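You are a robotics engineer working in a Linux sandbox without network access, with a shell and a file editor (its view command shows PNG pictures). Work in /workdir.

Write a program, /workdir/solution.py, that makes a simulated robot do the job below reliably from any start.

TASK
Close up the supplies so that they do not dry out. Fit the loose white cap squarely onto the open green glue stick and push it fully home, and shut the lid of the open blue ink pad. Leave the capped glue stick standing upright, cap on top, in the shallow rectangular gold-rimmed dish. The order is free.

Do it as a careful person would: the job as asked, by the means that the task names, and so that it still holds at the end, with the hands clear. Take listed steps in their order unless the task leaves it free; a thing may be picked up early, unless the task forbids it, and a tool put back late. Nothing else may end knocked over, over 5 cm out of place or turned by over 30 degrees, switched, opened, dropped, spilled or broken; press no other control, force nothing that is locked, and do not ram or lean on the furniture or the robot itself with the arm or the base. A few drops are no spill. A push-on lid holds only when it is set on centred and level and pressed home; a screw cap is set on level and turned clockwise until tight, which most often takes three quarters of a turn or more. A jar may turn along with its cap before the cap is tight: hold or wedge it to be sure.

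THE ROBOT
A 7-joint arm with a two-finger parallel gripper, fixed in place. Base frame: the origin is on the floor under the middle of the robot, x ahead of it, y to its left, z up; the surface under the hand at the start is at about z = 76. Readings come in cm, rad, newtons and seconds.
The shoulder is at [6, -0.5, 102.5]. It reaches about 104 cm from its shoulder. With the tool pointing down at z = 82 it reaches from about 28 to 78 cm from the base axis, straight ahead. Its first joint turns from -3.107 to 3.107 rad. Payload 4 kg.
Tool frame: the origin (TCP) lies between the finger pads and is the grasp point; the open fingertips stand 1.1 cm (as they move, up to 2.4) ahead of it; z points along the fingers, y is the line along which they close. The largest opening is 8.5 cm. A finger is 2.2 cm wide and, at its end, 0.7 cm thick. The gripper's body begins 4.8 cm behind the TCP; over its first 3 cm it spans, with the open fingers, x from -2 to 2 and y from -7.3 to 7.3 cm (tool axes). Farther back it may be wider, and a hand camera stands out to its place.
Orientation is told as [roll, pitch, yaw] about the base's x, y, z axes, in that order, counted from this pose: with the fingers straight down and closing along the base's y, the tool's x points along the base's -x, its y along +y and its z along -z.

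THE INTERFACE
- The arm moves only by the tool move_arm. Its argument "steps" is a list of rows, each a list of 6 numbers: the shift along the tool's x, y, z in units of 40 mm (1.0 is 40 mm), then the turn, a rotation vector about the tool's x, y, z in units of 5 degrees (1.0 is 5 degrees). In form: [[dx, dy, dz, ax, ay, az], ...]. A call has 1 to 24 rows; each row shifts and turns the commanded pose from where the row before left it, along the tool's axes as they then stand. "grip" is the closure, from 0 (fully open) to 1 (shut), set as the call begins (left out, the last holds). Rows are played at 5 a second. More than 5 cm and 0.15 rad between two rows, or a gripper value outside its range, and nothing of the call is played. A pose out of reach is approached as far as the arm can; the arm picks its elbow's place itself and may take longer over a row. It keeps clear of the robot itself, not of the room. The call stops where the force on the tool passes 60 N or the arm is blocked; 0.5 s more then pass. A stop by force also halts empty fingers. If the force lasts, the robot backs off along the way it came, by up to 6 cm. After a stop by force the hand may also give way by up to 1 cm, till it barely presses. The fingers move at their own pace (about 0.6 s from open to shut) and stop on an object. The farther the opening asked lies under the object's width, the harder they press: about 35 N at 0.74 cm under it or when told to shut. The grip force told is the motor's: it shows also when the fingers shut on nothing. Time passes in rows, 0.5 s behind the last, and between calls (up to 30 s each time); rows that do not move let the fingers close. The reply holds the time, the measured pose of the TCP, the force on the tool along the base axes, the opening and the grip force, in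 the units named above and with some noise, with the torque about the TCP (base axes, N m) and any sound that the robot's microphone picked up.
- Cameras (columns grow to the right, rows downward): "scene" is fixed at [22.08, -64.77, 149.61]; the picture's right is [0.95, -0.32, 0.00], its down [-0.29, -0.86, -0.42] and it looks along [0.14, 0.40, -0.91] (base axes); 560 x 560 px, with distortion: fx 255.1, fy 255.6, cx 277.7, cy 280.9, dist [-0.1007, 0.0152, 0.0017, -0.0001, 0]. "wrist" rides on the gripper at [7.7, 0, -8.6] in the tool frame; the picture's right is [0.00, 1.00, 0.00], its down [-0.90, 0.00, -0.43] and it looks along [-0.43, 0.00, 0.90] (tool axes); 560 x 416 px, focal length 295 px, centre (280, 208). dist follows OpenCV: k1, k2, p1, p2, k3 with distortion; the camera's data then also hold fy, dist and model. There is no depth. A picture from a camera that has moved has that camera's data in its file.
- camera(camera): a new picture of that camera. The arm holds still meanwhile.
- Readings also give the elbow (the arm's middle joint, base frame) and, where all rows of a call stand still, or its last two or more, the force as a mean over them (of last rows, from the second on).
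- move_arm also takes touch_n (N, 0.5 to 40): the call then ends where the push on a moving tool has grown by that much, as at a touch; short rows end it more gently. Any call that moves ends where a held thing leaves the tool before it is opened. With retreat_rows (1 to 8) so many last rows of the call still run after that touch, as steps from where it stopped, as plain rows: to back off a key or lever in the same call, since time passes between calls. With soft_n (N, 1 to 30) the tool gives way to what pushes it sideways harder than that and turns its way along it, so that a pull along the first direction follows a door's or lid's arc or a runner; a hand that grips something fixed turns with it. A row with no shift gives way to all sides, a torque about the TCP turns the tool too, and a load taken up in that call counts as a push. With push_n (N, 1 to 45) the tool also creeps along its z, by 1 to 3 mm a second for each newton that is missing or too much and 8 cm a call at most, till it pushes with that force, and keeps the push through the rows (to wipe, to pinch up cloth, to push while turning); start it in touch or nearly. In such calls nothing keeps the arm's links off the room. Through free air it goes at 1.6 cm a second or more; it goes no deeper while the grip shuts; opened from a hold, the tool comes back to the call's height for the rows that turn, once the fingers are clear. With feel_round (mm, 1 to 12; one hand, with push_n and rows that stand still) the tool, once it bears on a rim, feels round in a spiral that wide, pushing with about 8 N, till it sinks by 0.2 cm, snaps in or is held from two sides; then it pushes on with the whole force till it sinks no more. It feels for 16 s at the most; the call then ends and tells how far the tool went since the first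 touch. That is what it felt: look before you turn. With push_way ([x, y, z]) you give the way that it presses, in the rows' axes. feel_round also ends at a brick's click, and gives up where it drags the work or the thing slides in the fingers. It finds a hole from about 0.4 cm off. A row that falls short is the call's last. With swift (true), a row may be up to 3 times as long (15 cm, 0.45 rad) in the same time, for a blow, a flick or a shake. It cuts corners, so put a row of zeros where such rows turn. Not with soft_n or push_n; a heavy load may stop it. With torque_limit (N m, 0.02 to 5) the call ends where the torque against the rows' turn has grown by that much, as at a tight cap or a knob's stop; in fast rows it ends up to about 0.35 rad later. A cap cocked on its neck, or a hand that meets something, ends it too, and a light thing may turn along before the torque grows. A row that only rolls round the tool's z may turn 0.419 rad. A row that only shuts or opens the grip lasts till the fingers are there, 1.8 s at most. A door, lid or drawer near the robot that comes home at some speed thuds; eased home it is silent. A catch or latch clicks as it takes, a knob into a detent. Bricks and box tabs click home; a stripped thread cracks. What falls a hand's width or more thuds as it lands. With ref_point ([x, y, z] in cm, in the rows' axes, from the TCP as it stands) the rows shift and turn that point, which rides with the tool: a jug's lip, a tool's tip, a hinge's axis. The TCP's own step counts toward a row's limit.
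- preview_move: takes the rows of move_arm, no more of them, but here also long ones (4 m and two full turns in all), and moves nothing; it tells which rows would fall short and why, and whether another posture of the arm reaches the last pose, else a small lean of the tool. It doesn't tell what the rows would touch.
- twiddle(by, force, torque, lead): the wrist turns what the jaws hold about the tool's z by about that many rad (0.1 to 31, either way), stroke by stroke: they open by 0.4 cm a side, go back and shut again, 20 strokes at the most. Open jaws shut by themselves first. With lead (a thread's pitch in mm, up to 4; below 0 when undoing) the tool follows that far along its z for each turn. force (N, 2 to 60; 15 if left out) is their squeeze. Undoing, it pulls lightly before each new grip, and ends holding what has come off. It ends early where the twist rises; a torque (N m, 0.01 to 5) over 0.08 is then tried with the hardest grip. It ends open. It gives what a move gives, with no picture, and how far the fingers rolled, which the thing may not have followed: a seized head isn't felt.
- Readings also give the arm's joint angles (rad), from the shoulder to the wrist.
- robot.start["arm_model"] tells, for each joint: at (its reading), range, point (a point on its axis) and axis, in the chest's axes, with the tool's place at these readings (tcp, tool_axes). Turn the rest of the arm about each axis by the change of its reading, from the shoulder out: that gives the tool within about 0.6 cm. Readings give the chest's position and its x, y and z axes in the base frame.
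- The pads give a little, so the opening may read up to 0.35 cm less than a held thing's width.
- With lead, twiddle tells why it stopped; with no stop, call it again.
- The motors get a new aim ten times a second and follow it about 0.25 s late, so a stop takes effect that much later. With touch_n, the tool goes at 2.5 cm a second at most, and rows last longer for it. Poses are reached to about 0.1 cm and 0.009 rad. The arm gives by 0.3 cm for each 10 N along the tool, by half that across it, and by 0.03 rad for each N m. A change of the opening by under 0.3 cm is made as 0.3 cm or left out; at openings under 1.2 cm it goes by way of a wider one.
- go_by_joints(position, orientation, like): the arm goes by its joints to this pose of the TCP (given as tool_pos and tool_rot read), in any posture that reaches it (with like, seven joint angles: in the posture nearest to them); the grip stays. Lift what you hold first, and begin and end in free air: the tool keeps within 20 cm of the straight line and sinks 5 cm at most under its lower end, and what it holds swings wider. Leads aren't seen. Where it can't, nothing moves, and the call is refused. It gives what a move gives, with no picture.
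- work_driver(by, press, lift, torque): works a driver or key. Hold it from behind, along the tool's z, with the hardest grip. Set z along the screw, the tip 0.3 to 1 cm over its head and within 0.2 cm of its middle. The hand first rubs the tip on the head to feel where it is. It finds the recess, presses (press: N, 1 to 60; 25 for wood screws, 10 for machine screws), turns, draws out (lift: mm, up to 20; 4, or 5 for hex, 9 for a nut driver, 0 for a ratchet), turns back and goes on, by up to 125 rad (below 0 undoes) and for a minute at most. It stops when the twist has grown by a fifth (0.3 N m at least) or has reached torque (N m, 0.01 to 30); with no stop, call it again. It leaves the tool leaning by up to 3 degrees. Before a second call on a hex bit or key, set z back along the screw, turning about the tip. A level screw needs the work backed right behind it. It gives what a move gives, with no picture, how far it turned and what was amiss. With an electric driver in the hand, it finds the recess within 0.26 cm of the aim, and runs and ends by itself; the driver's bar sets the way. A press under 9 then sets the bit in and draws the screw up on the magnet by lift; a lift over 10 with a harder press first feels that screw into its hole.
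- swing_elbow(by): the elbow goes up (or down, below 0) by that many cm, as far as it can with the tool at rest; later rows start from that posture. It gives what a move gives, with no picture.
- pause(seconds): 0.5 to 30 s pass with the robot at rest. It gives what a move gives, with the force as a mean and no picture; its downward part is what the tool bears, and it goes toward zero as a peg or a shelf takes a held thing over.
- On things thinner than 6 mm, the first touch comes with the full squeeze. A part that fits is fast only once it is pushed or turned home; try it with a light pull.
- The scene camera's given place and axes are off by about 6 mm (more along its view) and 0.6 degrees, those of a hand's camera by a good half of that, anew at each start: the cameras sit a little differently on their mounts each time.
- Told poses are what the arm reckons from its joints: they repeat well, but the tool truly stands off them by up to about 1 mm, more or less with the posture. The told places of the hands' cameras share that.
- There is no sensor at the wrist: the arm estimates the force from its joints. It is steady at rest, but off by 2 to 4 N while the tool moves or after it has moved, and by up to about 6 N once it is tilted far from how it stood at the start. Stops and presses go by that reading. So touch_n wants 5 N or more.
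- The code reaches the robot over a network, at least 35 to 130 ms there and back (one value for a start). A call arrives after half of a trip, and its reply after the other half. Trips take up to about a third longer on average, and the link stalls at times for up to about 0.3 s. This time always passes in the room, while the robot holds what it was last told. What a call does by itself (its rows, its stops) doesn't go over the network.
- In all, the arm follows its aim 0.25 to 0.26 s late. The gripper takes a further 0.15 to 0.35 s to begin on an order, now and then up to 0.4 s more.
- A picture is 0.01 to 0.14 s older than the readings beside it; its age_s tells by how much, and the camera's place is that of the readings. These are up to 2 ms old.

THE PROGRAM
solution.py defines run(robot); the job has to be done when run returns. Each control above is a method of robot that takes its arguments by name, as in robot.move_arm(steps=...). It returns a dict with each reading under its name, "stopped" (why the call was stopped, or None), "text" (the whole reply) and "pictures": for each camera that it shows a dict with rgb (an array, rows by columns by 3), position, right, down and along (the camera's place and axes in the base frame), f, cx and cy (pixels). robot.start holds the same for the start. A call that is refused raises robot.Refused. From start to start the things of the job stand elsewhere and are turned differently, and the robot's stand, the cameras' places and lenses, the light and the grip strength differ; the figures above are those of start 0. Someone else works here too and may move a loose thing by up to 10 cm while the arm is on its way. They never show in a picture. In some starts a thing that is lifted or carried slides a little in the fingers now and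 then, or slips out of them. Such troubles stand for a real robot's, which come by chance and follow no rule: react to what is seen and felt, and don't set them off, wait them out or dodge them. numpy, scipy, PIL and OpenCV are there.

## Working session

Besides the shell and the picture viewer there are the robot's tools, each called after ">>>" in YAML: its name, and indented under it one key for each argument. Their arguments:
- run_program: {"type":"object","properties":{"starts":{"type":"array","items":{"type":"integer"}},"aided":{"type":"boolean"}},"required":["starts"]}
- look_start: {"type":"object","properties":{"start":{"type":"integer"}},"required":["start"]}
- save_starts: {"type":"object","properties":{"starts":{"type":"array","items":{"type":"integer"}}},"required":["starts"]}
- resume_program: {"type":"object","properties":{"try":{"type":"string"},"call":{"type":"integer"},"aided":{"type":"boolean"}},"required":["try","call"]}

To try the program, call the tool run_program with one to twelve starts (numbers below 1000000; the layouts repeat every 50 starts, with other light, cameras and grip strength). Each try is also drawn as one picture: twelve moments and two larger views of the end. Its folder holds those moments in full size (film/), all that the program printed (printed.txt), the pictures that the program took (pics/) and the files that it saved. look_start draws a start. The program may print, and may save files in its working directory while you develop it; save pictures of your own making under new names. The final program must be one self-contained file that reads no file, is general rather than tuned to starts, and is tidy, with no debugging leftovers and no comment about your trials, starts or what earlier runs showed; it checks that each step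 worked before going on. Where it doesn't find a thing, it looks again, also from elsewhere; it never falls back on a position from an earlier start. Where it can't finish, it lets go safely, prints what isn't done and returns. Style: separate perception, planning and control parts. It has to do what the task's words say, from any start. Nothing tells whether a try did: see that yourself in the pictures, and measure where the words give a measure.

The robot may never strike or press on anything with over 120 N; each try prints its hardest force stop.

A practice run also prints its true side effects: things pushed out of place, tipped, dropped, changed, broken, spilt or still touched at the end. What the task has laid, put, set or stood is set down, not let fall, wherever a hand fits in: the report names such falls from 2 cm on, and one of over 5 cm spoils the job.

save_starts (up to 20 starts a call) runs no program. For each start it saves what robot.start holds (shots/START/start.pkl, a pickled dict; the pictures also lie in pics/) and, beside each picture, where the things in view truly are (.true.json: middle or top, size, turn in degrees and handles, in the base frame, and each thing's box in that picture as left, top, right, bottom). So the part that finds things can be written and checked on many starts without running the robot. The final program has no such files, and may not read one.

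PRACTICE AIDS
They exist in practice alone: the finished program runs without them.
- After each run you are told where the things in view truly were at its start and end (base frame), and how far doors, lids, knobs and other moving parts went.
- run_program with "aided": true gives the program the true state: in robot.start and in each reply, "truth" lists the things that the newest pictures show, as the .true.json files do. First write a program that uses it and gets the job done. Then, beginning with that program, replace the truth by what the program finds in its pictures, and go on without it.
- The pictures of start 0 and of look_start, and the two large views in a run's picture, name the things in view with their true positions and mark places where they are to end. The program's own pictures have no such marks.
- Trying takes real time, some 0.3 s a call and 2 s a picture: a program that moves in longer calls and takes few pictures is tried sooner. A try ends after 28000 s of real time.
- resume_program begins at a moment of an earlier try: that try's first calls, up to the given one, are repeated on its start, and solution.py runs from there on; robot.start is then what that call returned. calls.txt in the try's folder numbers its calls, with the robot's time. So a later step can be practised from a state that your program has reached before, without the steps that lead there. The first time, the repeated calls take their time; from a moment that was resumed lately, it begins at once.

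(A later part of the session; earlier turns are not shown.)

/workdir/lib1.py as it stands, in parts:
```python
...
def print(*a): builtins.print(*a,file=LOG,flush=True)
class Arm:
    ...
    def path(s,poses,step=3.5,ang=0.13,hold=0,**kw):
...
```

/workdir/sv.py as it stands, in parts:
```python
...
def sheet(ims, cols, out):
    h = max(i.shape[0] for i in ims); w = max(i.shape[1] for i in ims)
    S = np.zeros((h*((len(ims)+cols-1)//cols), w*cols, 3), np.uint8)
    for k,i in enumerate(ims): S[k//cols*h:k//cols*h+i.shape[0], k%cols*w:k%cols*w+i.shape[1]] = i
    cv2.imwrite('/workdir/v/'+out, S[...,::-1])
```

>>> run_program:
  starts: [224,225,226,227,228,229,230,231,232,233,234,235]

```text
start 224: the program ran to its end; ended at 243 s after 111 calls; force stops 0; side effects: none; picture: runs/033_start224/film.png
truly, at the start (base frame, cm): glue stick middle [44.0, -19.9, 80.1], turned -178.0 degrees; blue ink pad lid middle [64.6, -41.5, 80.5], turned to 110.1 degrees (shut 0.0, open 150.0); gold-rimmed dish middle [35.2, -85.9, 77.1], turned 135.0 degrees; red ink pad lid middle [6.5, -48.7, 77.6], turned to -0.0 degrees (shut 0.0, open 150.0); memories stamp middle [19.1, -44.5, 77.5], turned 130.0 degrees; crepe glue eraser middle [12.7, -33.9, 76.5], turned 147.0 degrees; hello stamp middle [26.2, -51.6, 77.5], turned 139.0 degrees; daylight lamp switch rocker middle [-17.6, -68.6, 106.3], turned to 7.0 degrees (shut -7.0, open 7.0); white chipboard tag middle [26.9, -35.4, 76.1], turned 126.0 degrees; spray cleaner middle [-14.8, -60.1, 89.5], turned -25.0 degrees; top left embellishment cabinet drawer middle [-29.2, -47.0, 108.5], slid to 0.0 (shut 0.0, open 12.5); middle left embellishment cabinet drawer middle [-29.2, -47.0, 100.8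], slid to 0.0 (shut 0.0, open 12.5); brown chipboard tag middle [33.9, -42.4, 76.1], turned 142.0 degrees; bottom left embellishment cabinet drawer middle [-29.2, -47.0, 93.0], slid to 0.0 (shut 0.0, open 12.5); pencil middle [33.9, -59.4, 76.4], turned -137.0 degrees; felt wiping block middle [-6.4, -70.0, 77.4], turned 143.0 degrees
truly, at the end (base frame, cm): glue stick middle [33.6, -86.8, 80.8], turned 136.0 degrees; blue ink pad lid middle [68.8, -37.4, 77.6], turned to -0.0 degrees (shut 0.0, open 150.0); gold-rimmed dish middle [35.2, -85.9, 77.1], turned 135.0 degrees; ball-tipped scoring stylus middle [22.0, -72.9, 76.4], turned 23.0 degrees; glue stick cap middle [33.6, -86.8, 84.6], turned 93.0 degrees; pencil middle [33.9, -59.4, 76.4], turned -137.0 degrees; camper card middle [40.4, -75.2, 76.6], its own corners [[46.7, -74.7, 76.5], [41.7, -69.0, 76.7], [34.0, -75.7, 76.5], [39.0, -81.4, 76.4]], 100% lying open; card with little trees middle [40.2, -76.1, 76.5], its own corners [[46.5, -75.2, 76.4], [41.2, -69.8, 76.6], [33.9, -76.9, 76.3], [39.2, -82.4, 76.3]], 100% lying open; peach striped card middle [41.0, -76.6, 76.3], its own corners [[47.3, -75.6, 76.3], [41.8, -70.3, 76.6], [34.7, -77.5, 76.3], [40.1, -82.9, 76.3]], 100% lying open; gold diamond charm middle [35.8, -82.7, 76.8], turned 160.0 degrees; width stop middle [41.8, -80.4, 78.0], slid to 0.0 (shut 0.0, open 9.0); black offcut middle [46.9, -69.0, 76.6], its own corners [[52.3, -67.5, 76.4], [43.8, -64.3, 76.3], [41.4, -70.4, 76.5], [50.0, -73.7, 76.5]], 100% lying open; hello stamp middle [26.2, -51.6, 77.5], turned 139.0 degrees; gold aeroplane middle [38.0, -86.2, 76.8], turned 157.0 degrees; clear charm box middle [50.0, -59.1, 77.6], turned 123.0 degrees; gold button middle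 [50.0, -59.4, 76.8], turned -123.0 degrees
truly, parts that move: blue ink pad lid turns from 0 (shut) to 150 (open) degrees: 110.1 at the start, -0 to 110.1 on the way, -0 at the end; red ink pad lid turns from 0 (shut) to 150 (open) degrees: -0 at the start, -0 to -0 on the way, -0 at the end; daylight lamp switch rocker turns from -7 (shut) to 7 (open) degrees: 7 at the start, 7 to 7 on the way, 7 at the end; top left embellishment cabinet drawer slides from 0 (shut) to 125 (open) mm: 0 at the start, 0 to 0 on the way, 0 at the end; middle left embellishment cabinet drawer slides from 0 (shut) to 125 (open) mm: 0 at the start, 0 to 0 on the way, 0 at the end; bottom left embellishment cabinet drawer slides from 0 (shut) to 125 (open) mm: 0 at the start, 0 to 0 on the way, 0 at the end; trimmer rail turns from 0 (shut) to 100 (open) degrees: -0 at the start, -0 to -0 on the way, -0 at the end; width stop slides from 0 (shut) to 90 (open) mm: 0 at the start, 0 to 0 on the way, 0 at the end
Done.

start 225: the program ran to its end; ended at 479 s after 231 calls; force stops 0; side effects: none; picture: runs/033_start225/film.png
truly, at the start (base frame, cm): glue stick middle [55.1, 17.4, 80.1], turned -120.0 degrees; blue ink pad lid middle [75.0, 16.3, 80.5], turned to 110.1 degrees (shut 0.0, open 150.0); gold-rimmed dish middle [85.1, -40.5, 77.1], turned 178.0 degrees; white chipboard tag middle [44.0, -6.0, 76.1], turned 171.0 degrees; memories stamp middle [45.0, -18.0, 77.5], turned 175.0 degrees; brown chipboard tag middle [54.0, -6.0, 76.1], turned -173.0 degrees; hello stamp middle [55.0, -18.0, 77.5], turned -176.0 degrees; crepe glue eraser middle [33.0, -15.0, 76.5], turned -168.0 degrees; red marker cap middle [64.5, -2.0, 76.8], turned 166.0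 degrees; red marker middle [65.9, 3.1, 76.8], turned 166.0 degrees; red ink pad lid middle [39.0, -29.9, 77.6], turned to -0.0 degrees (shut 0.0, open 150.0); pencil middle [66.0, -18.0, 76.4], turned -92.0 degrees; red ink pad middle [39.0, -30.0, 76.7], turned 180.0 degrees; glue stick cap middle [61.0, 18.0, 77.3], turned 180.0 degrees
truly, at the end (base frame, cm): glue stick middle [84.6, -42.1, 80.8], turned -147.0 degrees; blue ink pad lid middle [75.1, 22.1, 77.6], turned to -0.0 degrees (shut 0.0, open 150.0); gold-rimmed dish middle [85.1, -40.5, 77.1], turned 178.0 degrees; ball-tipped scoring stylus middle [67.1, -36.0, 76.4], turned 68.0 degrees; glue stick cap middle [84.6, -42.1, 84.6], turned 154.0 degrees; camper card middle [81.7, -24.7, 76.6], its own corners [[85.8, -19.8, 76.5], [78.2, -19.3, 76.7], [77.6, -29.5, 76.5], [85.1, -30.0, 76.4]], 100% lying open; gold diamond charm middle [83.3, -37.8, 76.8], turned -157.0 degrees; card with little trees middle [82.2, -25.4, 76.5], its own corners [[86.1, -20.3, 76.4], [78.5, -20.3, 76.6], [78.4, -30.4, 76.3], [86.0, -30.5, 76.3]], 100% lying open; pencil middle [65.8, -18.0, 76.4], turned -91.0 degrees; peach striped card middle [83.1, -25.2, 76.3], its own corners [[86.8, -20.0, 76.3], [79.3, -20.1, 76.6], [79.4, -30.3, 76.3], [86.9, -30.2, 76.3]], 100% lying open; width stop middle [86.4, -27.3, 78.0], slid to 0.0 (shut 0.0, open 9.0); bead cup middle [68.0, -53.0, 79.3], turned 180.0 degrees; hello stamp middle [55.0, -18.0, 77.5], turned -176.0 degrees; gold aeroplane middle [87.2, -38.8, 76.8], turned -160.0 degrees; black offcut middle [81.9, -15.6, 76.6], its own corners [[84.7, -10.7, 76.4], [76.4, -14.5, 76.3], [79.1, -20.5, 76.5], [87.4, -16.8, 76.5]], 100% lying open; small white bowl middle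 [57.0, -52.0, 78.1], turned 180.0 degrees
truly, parts that move: blue ink pad lid turns from 0 (shut) to 150 (open) degrees: 110.1 at the start, -0 to 110.1 on the way, -0 at the end; red ink pad lid turns from 0 (shut) to 150 (open) degrees: -0 at the start, -0 to -0 on the way, -0 at the end; spray cleaner trigger turns from 0 (shut) to 20 (open) degrees: -0 at the start, -0 to -0 on the way, -0 at the end; daylight lamp switch rocker turns from -7 (shut) to 7 (open) degrees: 7 at the start, 7 to 7 on the way, 7 at the end; top middle embellishment cabinet drawer slides from 0 (shut) to 125 (open) mm: 0 at the start, 0 to 0 on the way, 0 at the end; middle middle embellishment cabinet drawer slides from 0 (shut) to 125 (open) mm: 0 at the start, 0 to 0 on the way, 0 at the end; bottom middle embellishment cabinet drawer slides from 0 (shut) to 125 (open) mm: 0 at the start, 0 to 0 on the way, 0 at the end; bottom left embellishment cabinet drawer slides from 0 (shut) to 125 (open) mm: 0 at the start, 0 to 0 on the way, 0 at the end
Setback: what was held has slipped out.
Setback: what was held has slipped out.
Done.

start 226: the program ran to its end; ended at 366 s after 184 calls; force stops 0; side effects: none; picture: runs/033_start226/film.png
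truly, at the start (base frame, cm): glue stick middle [48.3, 31.0, 80.1], turned 16.0 degrees; blue ink pad lid middle [75.0, 16.3, 80.5], turned to 110.1 degrees (shut 0.0, open 150.0); gold-rimmed dish middle [85.7, -35.8, 77.1], turned 180.0 degrees; glue stick cap middle [61.0, 18.0, 77.3], turned -180.0 degrees
truly, at the end (base frame, cm): glue stick middle [85.4, -37.5, 80.8], turned -32.0 degrees; blue ink pad lid middle [75.6, 22.2, 77.6], turned to -0.0 degrees (shut 0.0, open 150.0); gold-rimmed dish middle [85.7, -35.8, 77.1], turned 180.0 degrees; ball-tipped scoring stylus middle [67.1, -36.0, 76.4], turned 68.0 degrees; glue stick cap middle [85.4, -37.5, 84.6], turned 167.0 degrees; pencil middle [66.0, -18.0, 76.4], turned -92.0 degrees; camper card middle [81.7, -24.6, 76.6], its own corners [[85.8, -19.8, 76.5], [78.2, -19.3, 76.7], [77.6, -29.5, 76.5], [85.1, -30.0, 76.4]], 100% lying open; card with little trees middle [82.2, -25.4, 76.5], its own corners [[86.1, -20.3, 76.4], [78.5, -20.2, 76.6], [78.4, -30.4, 76.3], [86.0, -30.5, 76.3]], 100% lying open; peach striped card middle [83.1, -25.2, 76.3], its own corners [[86.8, -20.0, 76.3], [79.3, -20.1, 76.6], [79.4, -30.3, 76.3], [87.0, -30.2, 76.3]], 100% lying open; gold diamond charm middle [83.8, -33.1, 76.8], turned -155.0 degrees; width stop middle [86.4, -27.3, 78.0], slid to 0.0 (shut 0.0, open 9.0); hello stamp middle [55.0, -18.0, 77.5], turned -176.0 degrees; black offcut middle [81.9, -15.6, 76.6], its own corners [[84.7, -10.7, 76.4], [76.4, -14.5, 76.3], [79.1, -20.5, 76.5], [87.5, -16.7, 76.5]], 100% lying open; gold aeroplane middle [87.8, -34.1, 76.8], turned -158.0 degrees; gold button middle [74.8, -8.6, 76.8], turned -61.0 degrees; bead cup middle [68.0, -53.0, 79.3], turned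 -180.0 degrees
truly, parts that move: blue ink pad lid turns from 0 (shut) to 150 (open) degrees: 110.1 at the start, -0 to 110.1 on the way, -0 at the end; red ink pad lid turns from 0 (shut) to 150 (open) degrees: -0 at the start, -0 to -0 on the way, -0 at the end; spray cleaner trigger turns from 0 (shut) to 20 (open) degrees: -0 at the start, -0 to -0 on the way, -0 at the end; daylight lamp switch rocker turns from -7 (shut) to 7 (open) degrees: 7 at the start, 7 to 7 on the way, 7 at the end; top left embellishment cabinet drawer slides from 0 (shut) to 125 (open) mm: 0 at the start, 0 to 0 on the way, 0 at the end; middle left embellishment cabinet drawer slides from 0 (shut) to 125 (open) mm: 0 at the start, 0 to 0 on the way, 0 at the end; bottom left embellishment cabinet drawer slides from 0 (shut) to 125 (open) mm: 0 at the start, 0 to 0 on the way, 0 at the end; bottom middle embellishment cabinet drawer slides from 0 (shut) to 125 (open) mm: 0 at the start, 0 to 0 on the way, 0 at the end
Setback: what was held has slipped out.
Done.

start 227: the program ran to its end; ended at 395 s after 193 calls; force stops 0; side effects: none; picture: runs/033_start227/film.png
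truly, at the start (base frame, cm): glue stick middle [53.4, 25.9, 80.1], turned 35.0 degrees; blue ink pad lid middle [75.0, 16.3, 80.5], turned to 110.1 degrees (shut 0.0, open 150.0); gold-rimmed dish middle [85.7, -35.9, 77.1], turned 180.0 degrees; brown chipboard tag middle [54.0, -6.0, 76.1], turned -173.0 degrees; white chipboard tag middle [44.0, -6.0, 76.1], turned 171.0 degrees; memories stamp middle [45.0, -18.0, 77.5], turned 175.0 degrees; hello stamp middle [55.0, -18.0, 77.5], turned -176.0 degrees; red marker cap middle [64.5, -2.0, 76.8], turned 166.0 degrees; red marker middle [65.9, 3.1, 76.8], turned 166.0 degrees; crepe glue eraser middle [33.0, -15.0, 76.5], turned -168.0 degrees; pencil middle [66.0, -18.0, 76.4], turned -92.0 degrees; glue stick cap middle [61.0, 18.0, 77.3], turned 180.0 degrees; gold button middle [74.8, -8.7, 76.8], turned -61.0 degrees; gold button middle [76.1, -2.8, 76.8], turned -146.0 degrees; red ink pad lid middle [39.0, -29.9, 77.6], turned to -0.0 degrees (shut 0.0, open 150.0); gold button middle [77.1, -3.5, 77.1], turned -27.0 degrees
truly, at the end (base frame, cm): glue stick middle [85.2, -37.7, 80.8], turned 0.0 degrees; blue ink pad lid middle [75.1, 22.2, 77.6], turned to -0.0 degrees (shut 0.0, open 150.0); gold-rimmed dish middle [85.7, -35.9, 77.1], turned 180.0 degrees; ball-tipped scoring stylus middle [67.1, -36.0, 76.4], turned 68.0 degrees; glue stick cap middle [85.2, -37.7, 84.6], turned 145.0 degrees; pencil middle [66.0, -18.0, 76.4], turned -92.0 degrees; camper card middle [81.7, -24.7, 76.6], its own corners [[85.8, -19.8, 76.5], [78.2, -19.3, 76.7], [77.6, -29.5, 76.5], [85.1, -30.0, 76.4]], 100% lying open; card with little trees middle [82.2, -25.4, 76.5], its own corners [[86.1, -20.3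, 76.4], [78.5, -20.3, 76.6], [78.4, -30.4, 76.3], [86.0, -30.5, 76.3]], 100% lying open; peach striped card middle [83.1, -25.2, 76.3], its own corners [[86.8, -20.0, 76.3], [79.3, -20.1, 76.6], [79.4, -30.3, 76.3], [86.9, -30.2, 76.3]], 100% lying open; gold diamond charm middle [83.8, -33.2, 76.8], turned -155.0 degrees; width stop middle [86.4, -27.3, 78.0], slid to 0.0 (shut 0.0, open 9.0); hello stamp middle [55.0, -18.0, 77.5], turned -176.0 degrees; black offcut middle [81.9, -15.6, 76.6], its own corners [[84.7, -10.7, 76.4], [76.4, -14.5, 76.3], [79.1, -20.5, 76.5], [87.4, -16.8, 76.5]], 100% lying open; gold aeroplane middle [87.8, -34.1, 76.8], turned -158.0 degrees; gold button middle [74.8, -8.7, 76.8], turned -61.0 degrees; bead cup middle [68.0, -53.0, 79.3], turned 180.0 degrees
truly, parts that move: blue ink pad lid turns from 0 (shut) to 150 (open) degrees: 110.1 at the start, -0 to 110.1 on the way, -0 at the end; red ink pad lid turns from 0 (shut) to 150 (open) degrees: -0 at the start, -0 to -0 on the way, -0 at the end; daylight lamp switch rocker turns from -7 (shut) to 7 (open) degrees: 7 at the start, 7 to 7 on the way, 7 at the end; spray cleaner trigger turns from 0 (shut) to 20 (open) degrees: -0 at the start, -0 to -0 on the way, -0 at the end; bottom left embellishment cabinet drawer slides from 0 (shut) to 125 (open) mm: 0 at the start, 0 to 0 on the way, 0 at the end; trimmer rail turns from 0 (shut) to 100 (open) degrees: -0 at the start, -0 to -0 on the way, -0 at the end; width stop slides from 0 (shut) to 90 (open) mm: 0 at the start, 0 to 0 on the way, 0 at the end
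Setback: what was held has slipped out.
Setback: what was held has slipped out.
Done.

start 228: the program ran to its end; ended at 298 s after 153 calls; force stops 0; side effects: none; picture: runs/033_start228/film.png
truly, at the start (base frame, cm): glue stick middle [50.1, 24.0, 80.1], turned 82.0 degrees; blue ink pad lid middle [75.0, 16.3, 80.5], turned to 110.1 degrees (shut 0.0, open 150.0); gold-rimmed dish middle [85.7, -35.9, 77.1], turned 180.0 degrees; glue stick cap middle [61.0, 18.0, 77.3], turned 180.0 degrees; red marker middle [65.9, 3.1, 76.8], turned 166.0 degrees; red marker cap middle [64.5, -2.0, 76.8], turned 166.0 degrees; brown chipboard tag middle [54.0, -6.0, 76.1], turned -173.0 degrees; white chipboard tag middle [44.0, -6.0, 76.1], turned 171.0 degrees; blue ink pad middle [75.0, 22.0, 76.7], turned 180.0 degrees; gold button middle [76.1, -2.8, 76.8], turned -146.0 degrees
truly, at the end (base frame, cm): glue stick middle [85.2, -37.7, 80.8], turned 43.0 degrees; blue ink pad lid middle [75.1, 22.1, 77.6], turned to -0.0 degrees (shut 0.0, open 150.0); gold-rimmed dish middle [85.7, -35.9, 77.1], turned 180.0 degrees; glue stick cap middle [85.2, -37.7, 84.6], turned 151.0 degrees; gold diamond charm middle [83.8, -33.2, 76.8], turned -155.0 degrees; width stop middle [86.4, -27.3, 78.0], slid to 0.0 (shut 0.0, open 9.0); camper card middle [81.7, -24.7, 76.6], its own corners [[85.8, -19.8, 76.5], [78.2, -19.3, 76.7], [77.6, -29.5, 76.5], [85.1, -30.0, 76.4]], 100% lying open; card with little trees middle [82.2, -25.4, 76.5], its own corners [[86.1, -20.3, 76.4], [78.5, -20.3, 76.6], [78.4, -30.4, 76.3], [86.0, -30.5, 76.3]], 100% lying open; peach striped card middle [83.1, -25.2, 76.3], its own corners [[86.8, -20.0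, 76.3], [79.3, -20.1, 76.6], [79.4, -30.3, 76.3], [86.9, -30.2, 76.3]], 100% lying open; ball-tipped scoring stylus middle [67.1, -36.0, 76.4], turned 68.0 degrees; gold aeroplane middle [87.8, -34.1, 76.8], turned -158.0 degrees; black offcut middle [81.9, -15.6, 76.6], its own corners [[84.7, -10.7, 76.4], [76.4, -14.5, 76.3], [79.1, -20.5, 76.5], [87.4, -16.8, 76.5]], 100% lying open; pencil middle [66.0, -18.0, 76.4], turned -92.0 degrees; bead cup middle [68.0, -53.0, 79.3], turned 180.0 degrees; gold button middle [74.8, -8.7, 76.8], turned -61.0 degrees; trimmer rail middle [85.8, -9.3, 77.8], turned to -0.0 degrees (shut 0.0, open 100.0)
truly, parts that move: blue ink pad lid turns from 0 (shut) to 150 (open) degrees: 110.1 at the start, -0 to 110.1 on the way, -0 at the end; red ink pad lid turns from 0 (shut) to 150 (open) degrees: -0 at the start, -0 to -0 on the way, -0 at the end; spray cleaner trigger turns from 0 (shut) to 20 (open) degrees: -0 at the start, -0 to -0 on the way, -0 at the end; bottom left embellishment cabinet drawer slides from 0 (shut) to 125 (open) mm: 0 at the start, 0 to 0 on the way, 0 at the end; daylight lamp switch rocker turns from -7 (shut) to 7 (open) degrees: 7 at the start, 7 to 7 on the way, 7 at the end; trimmer rail turns from 0 (shut) to 100 (open) degrees: -0 at the start, -0 to -0 on the way, -0 at the end; width stop slides from 0 (shut) to 90 (open) mm: 0 at the start, 0 to 0 on the way, 0 at the end
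Done.

start 229: the program ran to its end; ended at 240 s after 110 calls; force stops 0; side effects: none; picture: runs/033_start229/film.png
truly, at the start (base frame, cm): glue stick middle [49.6, -13.9, 80.1], turned -10.0 degrees; blue ink pad lid middle [64.6, -41.5, 80.5], turned to 110.1 degrees (shut 0.0, open 150.0); gold-rimmed dish middle [35.2, -85.9, 77.1], turned 135.0 degrees; memories stamp middle [19.1, -44.5, 77.5], turned 130.0 degrees; white chipboard tag middle [26.9, -35.4, 76.1], turned 126.0 degrees; hello stamp middle [26.2, -51.6, 77.5], turned 139.0 degrees; crepe glue eraser middle [12.7, -33.9, 76.5], turned 147.0 degrees; brown chipboard tag middle [33.9, -42.4, 76.1], turned 142.0 degrees; red ink pad lid middle [6.5, -48.7, 77.6], turned to -0.0 degrees (shut 0.0, open 150.0); red ink pad middle [6.4, -48.8, 76.7], turned 135.0 degrees; red marker cap middle [44.2, -47.0, 76.8], turned 121.0 degrees; pencil middle [33.9, -59.4, 76.4], turned -137.0 degrees; red marker middle [48.8, -44.4, 76.8], turned 121.0 degrees; gold button middle [46.8, -59.0, 76.8], turned -106.0 degrees; clear charm box middle [50.0, -59.1, 77.6], turned 123.0 degrees; gold button middle [51.8, -55.8, 76.8], turned 169.0 degrees
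truly, at the end (base frame, cm): glue stick middle [34.1, -87.0, 80.8], turned -64.0 degrees; blue ink pad lid middle [68.8, -37.4, 77.6], turned to -0.0 degrees (shut 0.0, open 150.0); gold-rimmed dish middle [35.2, -85.9, 77.1], turned 135.0 degrees; ball-tipped scoring stylus middle [22.0, -72.9, 76.4], turned 23.0 degrees; glue stick cap middle [34.1, -87.0, 84.6], turned 94.0 degrees; pencil middle [33.9, -59.4, 76.4], turned -137.0 degrees; camper card middle [40.4, -75.2, 76.6], its own corners [[46.7, -74.7, 76.5], [41.7, -69.0, 76.7], [34.0, -75.7, 76.5], [39.0, -81.4, 76.4]], 100% lying open; card with little trees middle [40.2, -76.1, 76.5], its own corners [[46.5, -75.2, 76.4], [41.2, -69.8, 76.6], [33.9, -76.9, 76.3], [39.2, -82.4, 76.3]], 100% lying open; peach striped card middle [41.0, -76.6, 76.3], its own corners [[47.3, -75.6, 76.3], [41.8, -70.3, 76.6], [34.7, -77.5, 76.3], [40.1, -82.9, 76.3]], 100% lying open; gold diamond charm middle [35.8, -82.7, 76.8], turned 160.0 degrees; width stop middle [41.8, -80.4, 78.0], slid to 0.0 (shut 0.0, open 9.0); black offcut middle [46.9, -69.0, 76.6], its own corners [[52.3, -67.5, 76.4], [43.8, -64.3, 76.3], [41.4, -70.4, 76.5], [50.0, -73.7, 76.5]], 100% lying open; gold aeroplane middle [38.0, -86.2, 76.8], turned 157.0 degrees; gold button middle [46.8, -59.0, 76.8], turned -106.0 degrees; clear charm box middle [50.0, -59.1, 77.6], turned 123.0 degrees; gold button middle [50.0, -59.4, 76.8], turned -123.0 degrees
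truly, parts that move: blue ink pad lid turns from 0 (shut) to 150 (open) degrees: 110.1 at the start, 0 to 110.1 on the way, -0 at the end; red ink pad lid turns from 0 (shut) to 150 (open) degrees: -0 at the start, -0 to -0 on the way, -0 at the end; width stop slides from 0 (shut) to 90 (open) mm: 0 at the start, 0 to 0 on the way, 0 at the end
Done.

start 230: the program ran to its end; ended at 242 s after 113 calls; force stops 0; side effects: none; picture: runs/033_start230/film.png
truly, at the start (base frame, cm): glue stick middle [39.1, 8.8, 80.1], turned 159.0 degrees; blue ink pad lid middle [75.0, 16.3, 80.5], turned to 110.1 degrees (shut 0.0, open 150.0); gold-rimmed dish middle [85.7, -35.9, 77.1], turned 180.0 degrees; memories stamp middle [45.0, -18.0, 77.5], turned 175.0 degrees; hello stamp middle [55.0, -18.0, 77.5], turned -176.0 degrees; white chipboard tag middle [44.0, -6.0, 76.1], turned 171.0 degrees; crepe glue eraser middle [33.0, -15.0, 76.5], turned -168.0 degrees; red ink pad lid middle [39.0, -29.9, 77.6], turned to -0.0 degrees (shut 0.0, open 150.0); brown chipboard tag middle [54.0, -6.0, 76.1], turned -173.0 degrees; red ink pad middle [39.0, -30.0, 76.7], turned 180.0 degrees; pencil middle [66.0, -18.0, 76.4], turned -92.0 degrees; red marker cap middle [64.5, -2.0, 76.8], turned 166.0 degrees; red marker middle [65.9, 3.1, 76.8], turned 166.0 degrees; ball-tipped scoring stylus middle [67.1, -36.0, 76.4], turned 68.0 degrees; gold button middle [74.8, -8.7, 76.8], turned -61.0 degrees
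truly, at the end (base frame, cm): glue stick middle [85.5, -37.6, 80.8], turned 134.0 degrees; blue ink pad lid middle [75.1, 22.1, 77.6], turned to -0.0 degrees (shut 0.0, open 150.0); gold-rimmed dish middle [85.7, -35.9, 77.1], turned 180.0 degrees; ball-tipped scoring stylus middle [67.1, -36.0, 76.4], turned 68.0 degrees; glue stick cap middle [85.5, -37.6, 84.6], turned 152.0 degrees; pencil middle [66.0, -18.0, 76.4], turned -92.0 degrees; camper card middle [81.7, -24.7, 76.6], its own corners [[85.8, -19.8, 76.5], [78.2, -19.3, 76.7], [77.6, -29.5, 76.5], [85.1, -30.0, 76.4]], 100% lying open; card with little trees middle [82.2, -25.4, 76.5], its own corners [[86.1, -20.3, 76.4], [78.5, -20.3, 76.6], [78.4, -30.4, 76.3], [86.0, -30.5, 76.3]], 100% lying open; peach striped card middle [83.1, -25.2, 76.3], its own corners [[86.8, -20.0, 76.3], [79.3, -20.1, 76.6], [79.4, -30.3, 76.3], [86.9, -30.2, 76.3]], 100% lying open; gold diamond charm middle [83.8, -33.2, 76.8], turned -155.0 degrees; width stop middle [86.4, -27.3, 78.0], slid to 0.0 (shut 0.0, open 9.0); hello stamp middle [55.0, -18.0, 77.5], turned -176.0 degrees; black offcut middle [81.9, -15.6, 76.6], its own corners [[84.7, -10.7, 76.4], [76.4, -14.5, 76.3], [79.1, -20.5, 76.5], [87.4, -16.8, 76.5]], 100% lying open; gold aeroplane middle [87.8, -34.1, 76.8], turned -158.0 degrees; clear charm box middle [77.2, -6.5, 77.6], turned 168.0 degrees; gold button middle [77.3, -6.7, 76.8], turned -78.0 degrees
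truly, parts that move: blue ink pad lid turns from 0 (shut) to 150 (open) degrees: 110.1 at the start, -0 to 110.1 on the way, -0 at the end; red ink pad lid turns from 0 (shut) to 150 (open) degrees: -0 at the start, -0 to -0 on the way, -0 at the end; daylight lamp switch rocker turns from -7 (shut) to 7 (open) degrees: 7 at the start, 7 to 7 on the way, 7 at the end; top left embellishment cabinet drawer slides from 0 (shut) to 125 (open) mm: 0 at the start, 0 to 0 on the way, 0 at the end; top middle embellishment cabinet drawer slides from 0 (shut) to 125 (open) mm: 0 at the start, 0 to 0 on the way, 0 at the end; middle middle embellishment cabinet drawer slides from 0 (shut) to 125 (open) mm: 0 at the start, 0 to 0 on the way, 0 at the end; bottom middle embellishment cabinet drawer slides from 0 (shut) to 125 (open) mm: 0 at the start, 0 to 0 on the way, 0 at the end; spray cleaner trigger turns from 0 (shut) to 20 (open) degrees: -0 at the start, -0 to -0 on the way, -0 at the end
Done.

start 231: the program ran to its end; ended at 229 s after 109 calls; force stops 0; side effects: none; picture: runs/033_start231/film.png
truly, at the start (base frame, cm): glue stick middle [40.5, 13.6, 80.1], turned 111.0 degrees; blue ink pad lid middle [75.0, 16.3, 80.5], turned to 110.1 degrees (shut 0.0, open 150.0); gold-rimmed dish middle [85.7, -35.9, 77.1], turned 180.0 degrees
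truly, at the end (base frame, cm): glue stick middle [85.4, -37.5, 80.8], turned 80.0 degrees; blue ink pad lid middle [75.1, 22.1, 77.6], turned to -0.0 degrees (shut 0.0, open 150.0); gold-rimmed dish middle [85.7, -35.9, 77.1], turned 180.0 degrees; ball-tipped scoring stylus middle [67.1, -36.0, 76.4], turned 68.0 degrees; glue stick cap middle [85.4, -37.5, 84.6], turned 152.0 degrees; pencil middle [66.0, -18.0, 76.4], turned -92.0 degrees; camper card middle [81.7, -24.7, 76.6], its own corners [[85.8, -19.8, 76.5], [78.2, -19.3, 76.7], [77.6, -29.5, 76.5], [85.1, -30.0, 76.4]], 100% lying open; card with little trees middle [82.2, -25.4, 76.5], its own corners [[86.1, -20.3, 76.4], [78.5, -20.3, 76.6], [78.4, -30.4, 76.3], [86.0, -30.5, 76.3]], 100% lying open; peach striped card middle [83.1, -25.2, 76.3], its own corners [[86.8, -20.0, 76.3], [79.3, -20.1, 76.6], [79.4, -30.3, 76.3], [86.9, -30.2, 76.3]], 100% lying open; gold diamond charm middle [83.8, -33.2, 76.8], turned -155.0 degrees; width stop middle [86.4, -27.3, 78.0], slid to 0.0 (shut 0.0, open 9.0); hello stamp middle [55.0, -18.0, 77.5], turned -176.0 degrees; black offcut middle [81.9, -15.6, 76.6], its own corners [[84.7, -10.7, 76.4], [76.4, -14.5, 76.3], [79.1, -20.5, 76.5], [87.4, -16.8, 76.5]], 100% lying open; gold aeroplane middle [87.8, -34.1, 76.8], turned -158.0 degrees; gold button middle [74.8, -8.7, 76.8], turned -61.0 degrees; clear charm box middle [77.2, -6.5, 77.6], turned 168.0 degrees
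truly, parts that move: blue ink pad lid turns from 0 (shut) to 150 (open) degrees: 110.1 at the start, -0 to 110.1 on the way, -0 at the end; red ink pad lid turns from 0 (shut) to 150 (open) degrees: -0 at the start, -0 to -0 on the way, -0 at the end; daylight lamp switch rocker turns from -7 (shut) to 7 (open) degrees: 7 at the start, 7 to 7 on the way, 7 at the end; top left embellishment cabinet drawer slides from 0 (shut) to 125 (open) mm: 0 at the start, 0 to 0 on the way, 0 at the end; bottom middle embellishment cabinet drawer slides from 0 (shut) to 125 (open) mm: 0 at the start, 0 to 0 on the way, 0 at the end; spray cleaner trigger turns from 0 (shut) to 20 (open) degrees: -0 at the start, -0 to -0 on the way, -0 at the end; bottom left embellishment cabinet drawer slides from 0 (shut) to 125 (open) mm: 0 at the start, 0 to 0 on the way, 0 at the end; trimmer rail turns from 0 (shut) to 100 (open) degrees: -0 at the start, -0 to -0 on the way, -0 at the end
Done.

start 232: the program ran to its end; ended at 224 s after 109 calls; force stops 0; side effects: none; picture: runs/033_start232/film.png
truly, at the start (base frame, cm): glue stick middle [58.9, 4.3, 80.1], turned -11.0 degrees; blue ink pad lid middle [75.0, 16.3, 80.5], turned to 110.1 degrees (shut 0.0, open 150.0); gold-rimmed dish middle [85.7, -35.8, 77.1], turned 180.0 degrees; white chipboard tag middle [44.0, -6.0, 76.1], turned 171.0 degrees; brown chipboard tag middle [54.0, -6.0, 76.1], turned -173.0 degrees; memories stamp middle [45.0, -18.0, 77.5], turned 175.0 degrees; red marker cap middle [64.5, -2.0, 76.8], turned 166.0 degrees; hello stamp middle [55.0, -18.0, 77.5], turned -176.0 degrees; red marker middle [65.9, 3.1, 76.8], turned 166.0 degrees; crepe glue eraser middle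 [33.0, -15.0, 76.5], turned -168.0 degrees; glue stick cap middle [61.0, 18.0, 77.3], turned -180.0 degrees; pencil middle [66.0, -18.0, 76.4], turned -92.0 degrees
truly, at the end (base frame, cm): glue stick middle [85.5, -37.4, 80.8], turned -26.0 degrees; blue ink pad lid middle [75.1, 22.2, 77.6], turned to -0.0 degrees (shut 0.0, open 150.0); gold-rimmed dish middle [85.7, -35.8, 77.1], turned 180.0 degrees; ball-tipped scoring stylus middle [67.1, -36.0, 76.4], turned 68.0 degrees; glue stick cap middle [85.5, -37.4, 84.6], turned 152.0 degrees; pencil middle [66.0, -18.0, 76.4], turned -92.0 degrees; camper card middle [81.7, -24.6, 76.6], its own corners [[85.8, -19.8, 76.5], [78.2, -19.3, 76.7], [77.6, -29.5, 76.5], [85.1, -30.0, 76.4]], 100% lying open; card with little trees middle [82.2, -25.4, 76.5], its own corners [[86.1, -20.3, 76.4], [78.5, -20.2, 76.6], [78.4, -30.4, 76.3], [86.0, -30.5, 76.3]], 100% lying open; peach striped card middle [83.1, -25.2, 76.3], its own corners [[86.8, -20.0, 76.3], [79.3, -20.1, 76.6], [79.4, -30.3, 76.3], [87.0, -30.2, 76.3]], 100% lying open; gold diamond charm middle [83.8, -33.1, 76.8], turned -155.0 degrees; width stop middle [86.4, -27.3, 78.0], slid to 0.0 (shut 0.0, open 9.0); hello stamp middle [55.0, -18.0, 77.5], turned -176.0 degrees; black offcut middle [81.9, -15.6, 76.6], its own corners [[84.7, -10.7, 76.4], [76.4, -14.5, 76.3], [79.1, -20.5, 76.5], [87.5, -16.7, 76.5]], 100% lying open; gold aeroplane middle [87.8, -34.1, 76.8], turned -158.0 degrees; gold button middle [74.8, -8.6, 76.8], turned -61.0 degrees; bead cup middle [68.0, -53.0, 79.3], turned -180.0 degrees
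truly, parts that move: blue ink pad lid turns from 0 (shut) to 150 (open) degrees: 110.1 at the start, -0 to 110.1 on the way, -0 at the end; red ink pad lid turns from 0 (shut) to 150 (open) degrees: -0 at the start, -0 to -0 on the way, -0 at the end; daylight lamp switch rocker turns from -7 (shut) to 7 (open) degrees: 7 at the start, 7 to 7 on the way, 7 at the end; top left embellishment cabinet drawer slides from 0 (shut) to 125 (open) mm: 0 at the start, 0 to 0 on the way, 0 at the end; bottom left embellishment cabinet drawer slides from 0 (shut) to 125 (open) mm: 0 at the start, 0 to 0 on the way, 0 at the end; top middle embellishment cabinet drawer slides from 0 (shut) to 125 (open) mm: 0 at the start, 0 to 0 on the way, 0 at the end; middle middle embellishment cabinet drawer slides from 0 (shut) to 125 (open) mm: 0 at the start, 0 to 0 on the way, 0 at the end; bottom middle embellishment cabinet drawer slides from 0 (shut) to 125 (open) mm: 0 at the start, 0 to 0 on the way, 0 at the end
Done.

start 233: the program ran to its end; ended at 242 s after 112 calls; force stops 0; side effects: none; picture: runs/033_start233/film.png
truly, at the start (base frame, cm): glue stick middle [42.7, 8.7, 80.1], turned 15.0 degrees; blue ink pad lid middle [75.0, 16.3, 80.5], turned to 110.1 degrees (shut 0.0, open 150.0); gold-rimmed dish middle [85.7, -35.8, 77.1], turned 180.0 degrees; memories stamp middle [45.0, -18.0, 77.5], turned 175.0 degrees; hello stamp middle [55.0, -18.0, 77.5], turned -176.0 degrees; red ink pad lid middle [39.0, -29.9, 77.6], turned to -0.0 degrees (shut 0.0, open 150.0); red ink pad middle [39.0, -30.0, 76.7], turned -180.0 degrees; crepe glue eraser middle [33.0, -15.0, 76.5], turned -168.0 degrees; pencil middle [66.0, -18.0,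 76.4], turned -92.0 degrees; white chipboard tag middle [44.0, -6.0, 76.1], turned 171.0 degrees; brown chipboard tag middle [54.0, -6.0, 76.1], turned -173.0 degrees; ball-tipped scoring stylus middle [67.1, -36.0, 76.4], turned 68.0 degrees; spray cleaner middle [32.0, -53.0, 89.5], turned 20.0 degrees; small white bowl middle [57.0, -52.0, 78.1], turned -180.0 degrees; daylight lamp switch rocker middle [36.0, -61.0, 106.3], turned to 7.0 degrees (shut -7.0, open 7.0); red marker cap middle [64.5, -2.0, 76.8], turned 166.0 degrees
truly, at the end (base frame, cm): glue stick middle [85.4, -37.3, 80.8], turned -6.0 degrees; blue ink pad lid middle [75.1, 22.1, 77.6], turned to -0.0 degrees (shut 0.0, open 150.0); gold-rimmed dish middle [85.7, -35.8, 77.1], turned 180.0 degrees; ball-tipped scoring stylus middle [67.1, -36.0, 76.4], turned 68.0 degrees; glue stick cap middle [85.4, -37.3, 84.6], turned 155.0 degrees; pencil middle [66.0, -18.0, 76.4], turned -92.0 degrees; camper card middle [81.7, -24.6, 76.6], its own corners [[85.8, -19.8, 76.5], [78.2, -19.3, 76.7], [77.6, -29.5, 76.5], [85.1, -30.0, 76.4]], 100% lying open; card with little trees middle [82.2, -25.4, 76.5], its own corners [[86.1, -20.3, 76.4], [78.5, -20.2, 76.6], [78.4, -30.4, 76.3], [86.0, -30.5, 76.3]], 100% lying open; peach striped card middle [83.1, -25.2, 76.3], its own corners [[86.8, -20.0, 76.3], [79.3, -20.1, 76.6], [79.4, -30.3, 76.3], [87.0, -30.2, 76.3]], 100% lying open; gold diamond charm middle [83.8, -33.1, 76.8], turned -155.0 degrees; width stop middle [86.4, -27.3, 78.0], slid to 0.0 (shut 0.0, open 9.0); hello stamp middle [55.0, -18.0, 77.5], turned -176.0 degrees; black offcut middle [81.9, -15.6, 76.6], its own corners [[84.7, -10.7, 76.4], [76.4, -14.5, 76.3], [79.1,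 -20.5, 76.5], [87.5, -16.7, 76.5]], 100% lying open; gold aeroplane middle [87.8, -34.1, 76.8], turned -158.0 degrees; gold button middle [74.8, -8.6, 76.8], turned -61.0 degrees; bead cup middle [68.0, -53.0, 79.3], turned -180.0 degrees
truly, parts that move: blue ink pad lid turns from 0 (shut) to 150 (open) degrees: 110.1 at the start, -0 to 110.1 on the way, -0 at the end; red ink pad lid turns from 0 (shut) to 150 (open) degrees: -0 at the start, -0 to -0 on the way, -0 at the end; daylight lamp switch rocker turns from -7 (shut) to 7 (open) degrees: 7 at the start, 7 to 7 on the way, 7 at the end; top left embellishment cabinet drawer slides from 0 (shut) to 125 (open) mm: 0 at the start, 0 to 0 on the way, 0 at the end; middle left embellishment cabinet drawer slides from 0 (shut) to 125 (open) mm: 0 at the start, 0 to 0 on the way, 0 at the end; bottom left embellishment cabinet drawer slides from 0 (shut) to 125 (open) mm: 0 at the start, 0 to 0 on the way, 0 at the end; top middle embellishment cabinet drawer slides from 0 (shut) to 125 (open) mm: 0 at the start, 0 to 0 on the way, 0 at the end; middle middle embellishment cabinet drawer slides from 0 (shut) to 125 (open) mm: 0 at the start, 0 to 0 on the way, 0 at the end
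Done.

start 234: the program ran to its end; ended at 242 s after 110 calls; force stops 0; side effects: none; picture: runs/033_start234/film.png
truly, at the start (base frame, cm): glue stick middle [33.7, 19.3, 80.1], turned 126.0 degrees; blue ink pad lid middle [75.0, 16.3, 80.5], turned to 110.1 degrees (shut 0.0, open 150.0); gold-rimmed dish middle [85.7, -35.9, 77.1], turned 180.0 degrees; white chipboard tag middle [44.0, -6.0, 76.1], turned 171.0 degrees; brown chipboard tag middle [54.0, -6.0, 76.1], turned -173.0 degrees; memories stamp middle [45.0, -18.0, 77.5], turned 175.0 degrees; crepe glue eraser middle [33.0, -15.0, 76.5], turned -168.0 degrees; hello stamp middle [55.0, -18.0, 77.5], turned -176.0 degrees; red marker cap middle [64.5, -2.0, 76.8], turned 166.0 degrees; red marker middle [65.9, 3.1, 76.8], turned 166.0 degrees; glue stick cap middle [61.0, 18.0, 77.3], turned 180.0 degrees; red ink pad lid middle [39.0, -29.9, 77.6], turned to -0.0 degrees (shut 0.0, open 150.0); red ink pad middle [39.0, -30.0, 76.7], turned 180.0 degrees; pencil middle [66.0, -18.0, 76.4], turned -92.0 degrees
truly, at the end (base frame, cm): glue stick middle [85.6, -37.6, 80.8], turned 81.0 degrees; blue ink pad lid middle [75.1, 22.1, 77.6], turned to -0.0 degrees (shut 0.0, open 150.0); gold-rimmed dish middle [85.7, -35.9, 77.1], turned 180.0 degrees; ball-tipped scoring stylus middle [67.1, -36.0, 76.4], turned 68.0 degrees; glue stick cap middle [85.6, -37.6, 84.6], turned 136.0 degrees; pencil middle [66.0, -18.0, 76.4], turned -92.0 degrees; camper card middle [81.7, -24.7, 76.6], its own corners [[85.8, -19.8, 76.5], [78.2, -19.3, 76.7], [77.6, -29.5, 76.5], [85.1, -30.0, 76.4]], 100% lying open; card with little trees middle [82.2, -25.4, 76.5], its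 own corners [[86.1, -20.3, 76.4], [78.5, -20.3, 76.6], [78.4, -30.4, 76.3], [86.0, -30.5, 76.3]], 100% lying open; peach striped card middle [83.1, -25.2, 76.3], its own corners [[86.8, -20.0, 76.3], [79.3, -20.1, 76.6], [79.4, -30.3, 76.3], [86.9, -30.2, 76.3]], 100% lying open; gold diamond charm middle [83.8, -33.2, 76.8], turned -155.0 degrees; width stop middle [86.4, -27.3, 78.0], slid to 0.0 (shut 0.0, open 9.0); hello stamp middle [55.0, -18.0, 77.5], turned -176.0 degrees; black offcut middle [81.9, -15.6, 76.6], its own corners [[84.7, -10.7, 76.4], [76.4, -14.5, 76.3], [79.1, -20.5, 76.5], [87.4, -16.8, 76.5]], 100% lying open; gold aeroplane middle [87.8, -34.1, 76.8], turned -158.0 degrees; gold button middle [74.8, -8.7, 76.8], turned -61.0 degrees; bead cup middle [68.0, -53.0, 79.3], turned 180.0 degrees
truly, parts that move: blue ink pad lid turns from 0 (shut) to 150 (open) degrees: 110.1 at the start, -0 to 110.1 on the way, -0 at the end; red ink pad lid turns from 0 (shut) to 150 (open) degrees: -0 at the start, -0 to -0 on the way, -0 at the end; spray cleaner trigger turns from 0 (shut) to 20 (open) degrees: -0 at the start, -0 to -0 on the way, -0 at the end; daylight lamp switch rocker turns from -7 (shut) to 7 (open) degrees: 7 at the start, 7 to 7 on the way, 7 at the end; top left embellishment cabinet drawer slides from 0 (shut) to 125 (open) mm: 0 at the start, 0 to 0 on the way, 0 at the end; middle left embellishment cabinet drawer slides from 0 (shut) to 125 (open) mm: 0 at the start, 0 to 0 on the way, 0 at the end; bottom left embellishment cabinet drawer slides from 0 (shut) to 125 (open) mm: 0 at the start, 0 to 0 on the way, 0 at the end; top middle embellishment cabinet drawer slides from 0 (shut) to 125 (open) mm: 0 at the start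, 0 to 0 on the way, 0 at the end
Done.

start 235: the program ran to its end; ended at 233 s after 108 calls; force stops 0; side effects: none; picture: runs/033_start235/film.png
truly, at the start (base frame, cm): glue stick middle [37.1, -24.9, 80.1], turned 70.0 degrees; blue ink pad lid middle [64.6, -41.5, 80.5], turned to 110.1 degrees (shut 0.0, open 150.0); gold-rimmed dish middle [35.2, -85.9, 77.1], turned 135.0 degrees; white chipboard tag middle [26.9, -35.4, 76.1], turned 126.0 degrees; brown chipboard tag middle [33.9, -42.4, 76.1], turned 142.0 degrees; glue stick cap middle [55.9, -30.4, 77.3], turned 135.0 degrees; red marker cap middle [44.2, -47.0, 76.8], turned 121.0 degrees; red marker middle [48.8, -44.4, 76.8], turned 121.0 degrees; memories stamp middle [19.1, -44.5, 77.5], turned 130.0 degrees; hello stamp middle [26.2, -51.6, 77.5], turned 139.0 degrees; crepe glue eraser middle [12.7, -33.9, 76.5], turned 147.0 degrees; pencil middle [33.9, -59.4, 76.4], turned -137.0 degrees
truly, at the end (base frame, cm): glue stick middle [33.8, -87.0, 80.8], turned 40.0 degrees; blue ink pad lid middle [68.7, -37.4, 77.6], turned to -0.0 degrees (shut 0.0, open 150.0); gold-rimmed dish middle [35.2, -85.9, 77.1], turned 135.0 degrees; ball-tipped scoring stylus middle [22.0, -72.9, 76.4], turned 23.0 degrees; glue stick cap middle [33.8, -87.0, 84.6], turned 98.0 degrees; pencil middle [33.9, -59.4, 76.4], turned -137.0 degrees; camper card middle [40.4, -75.2, 76.6], its own corners [[46.7, -74.7, 76.5], [41.7, -69.0, 76.7], [34.0, -75.7, 76.5], [39.0, -81.4, 76.4]], 100% lying open; card with little trees middle [40.2, -76.1, 76.5], its own corners [[46.5, -75.2, 76.4], [41.2, -69.8, 76.6], [33.9, -76.9, 76.3], [39.2, -82.4, 76.3]], 100% lying open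; peach striped card middle [41.0, -76.6, 76.3], its own corners [[47.3, -75.6, 76.3], [41.8, -70.3, 76.6], [34.7, -77.5, 76.3], [40.1, -82.9, 76.3]], 100% lying open; gold diamond charm middle [35.8, -82.7, 76.8], turned 160.0 degrees; width stop middle [41.8, -80.4, 78.0], slid to 0.0 (shut 0.0, open 9.0); hello stamp middle [26.2, -51.6, 77.5], turned 139.0 degrees; black offcut middle [46.9, -69.0, 76.6], its own corners [[52.3, -67.5, 76.4], [43.8, -64.3, 76.3], [41.4, -70.4, 76.5], [50.0, -73.7, 76.5]], 100% lying open; gold aeroplane middle [38.0, -86.2, 76.8], turned 157.0 degrees; clear charm box middle [50.0, -59.1, 77.6], turned 123.0 degrees; gold button middle [50.0, -59.4, 76.8], turned -123.0 degrees
truly, parts that move: blue ink pad lid turns from 0 (shut) to 150 (open) degrees: 110.1 at the start, -0 to 110.1 on the way, -0 at the end; red ink pad lid turns from 0 (shut) to 150 (open) degrees: -0 at the start, -0 to -0 on the way, -0 at the end; trimmer rail turns from 0 (shut) to 100 (open) degrees: -0 at the start, -0 to -0 on the way, -0 at the end; width stop slides from 0 (shut) to 90 (open) mm: 0 at the start, 0 to 0 on the way, 0 at the end
Done.
```

```bash
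cd /workdir; cat > sheet.py <<'EOF'
import glob,cv2,numpy as np,os,sys
run=sys.argv[1]; a=int(sys.argv[2]) if len(sys.argv)>2 else 0
fs=sorted(glob.glob('runs/%s/pics/*_wrist.png'%run))
ims=[]
for f in fs[a:a+40]:
    im=cv2.resize(cv2.imread(f)[:,70:490],(180,178),interpolation=cv2.INTER_AREA)
    n=int(os.path.basename(f)[:3]); cv2.putText(im,str(n),(3,14),0,.5,(0,255,255),1); ims.append(im)
while len(ims)%8: ims.append(np.zeros_like(ims[0]))
cv2.imwrite('v/sheet.png',np.vstack([np.hstack(ims[i:i+8]) for i in range(0,len(ims),8)])); print(len(fs))
EOF
python sheet.py 033_start228 1
```

```text
39
```

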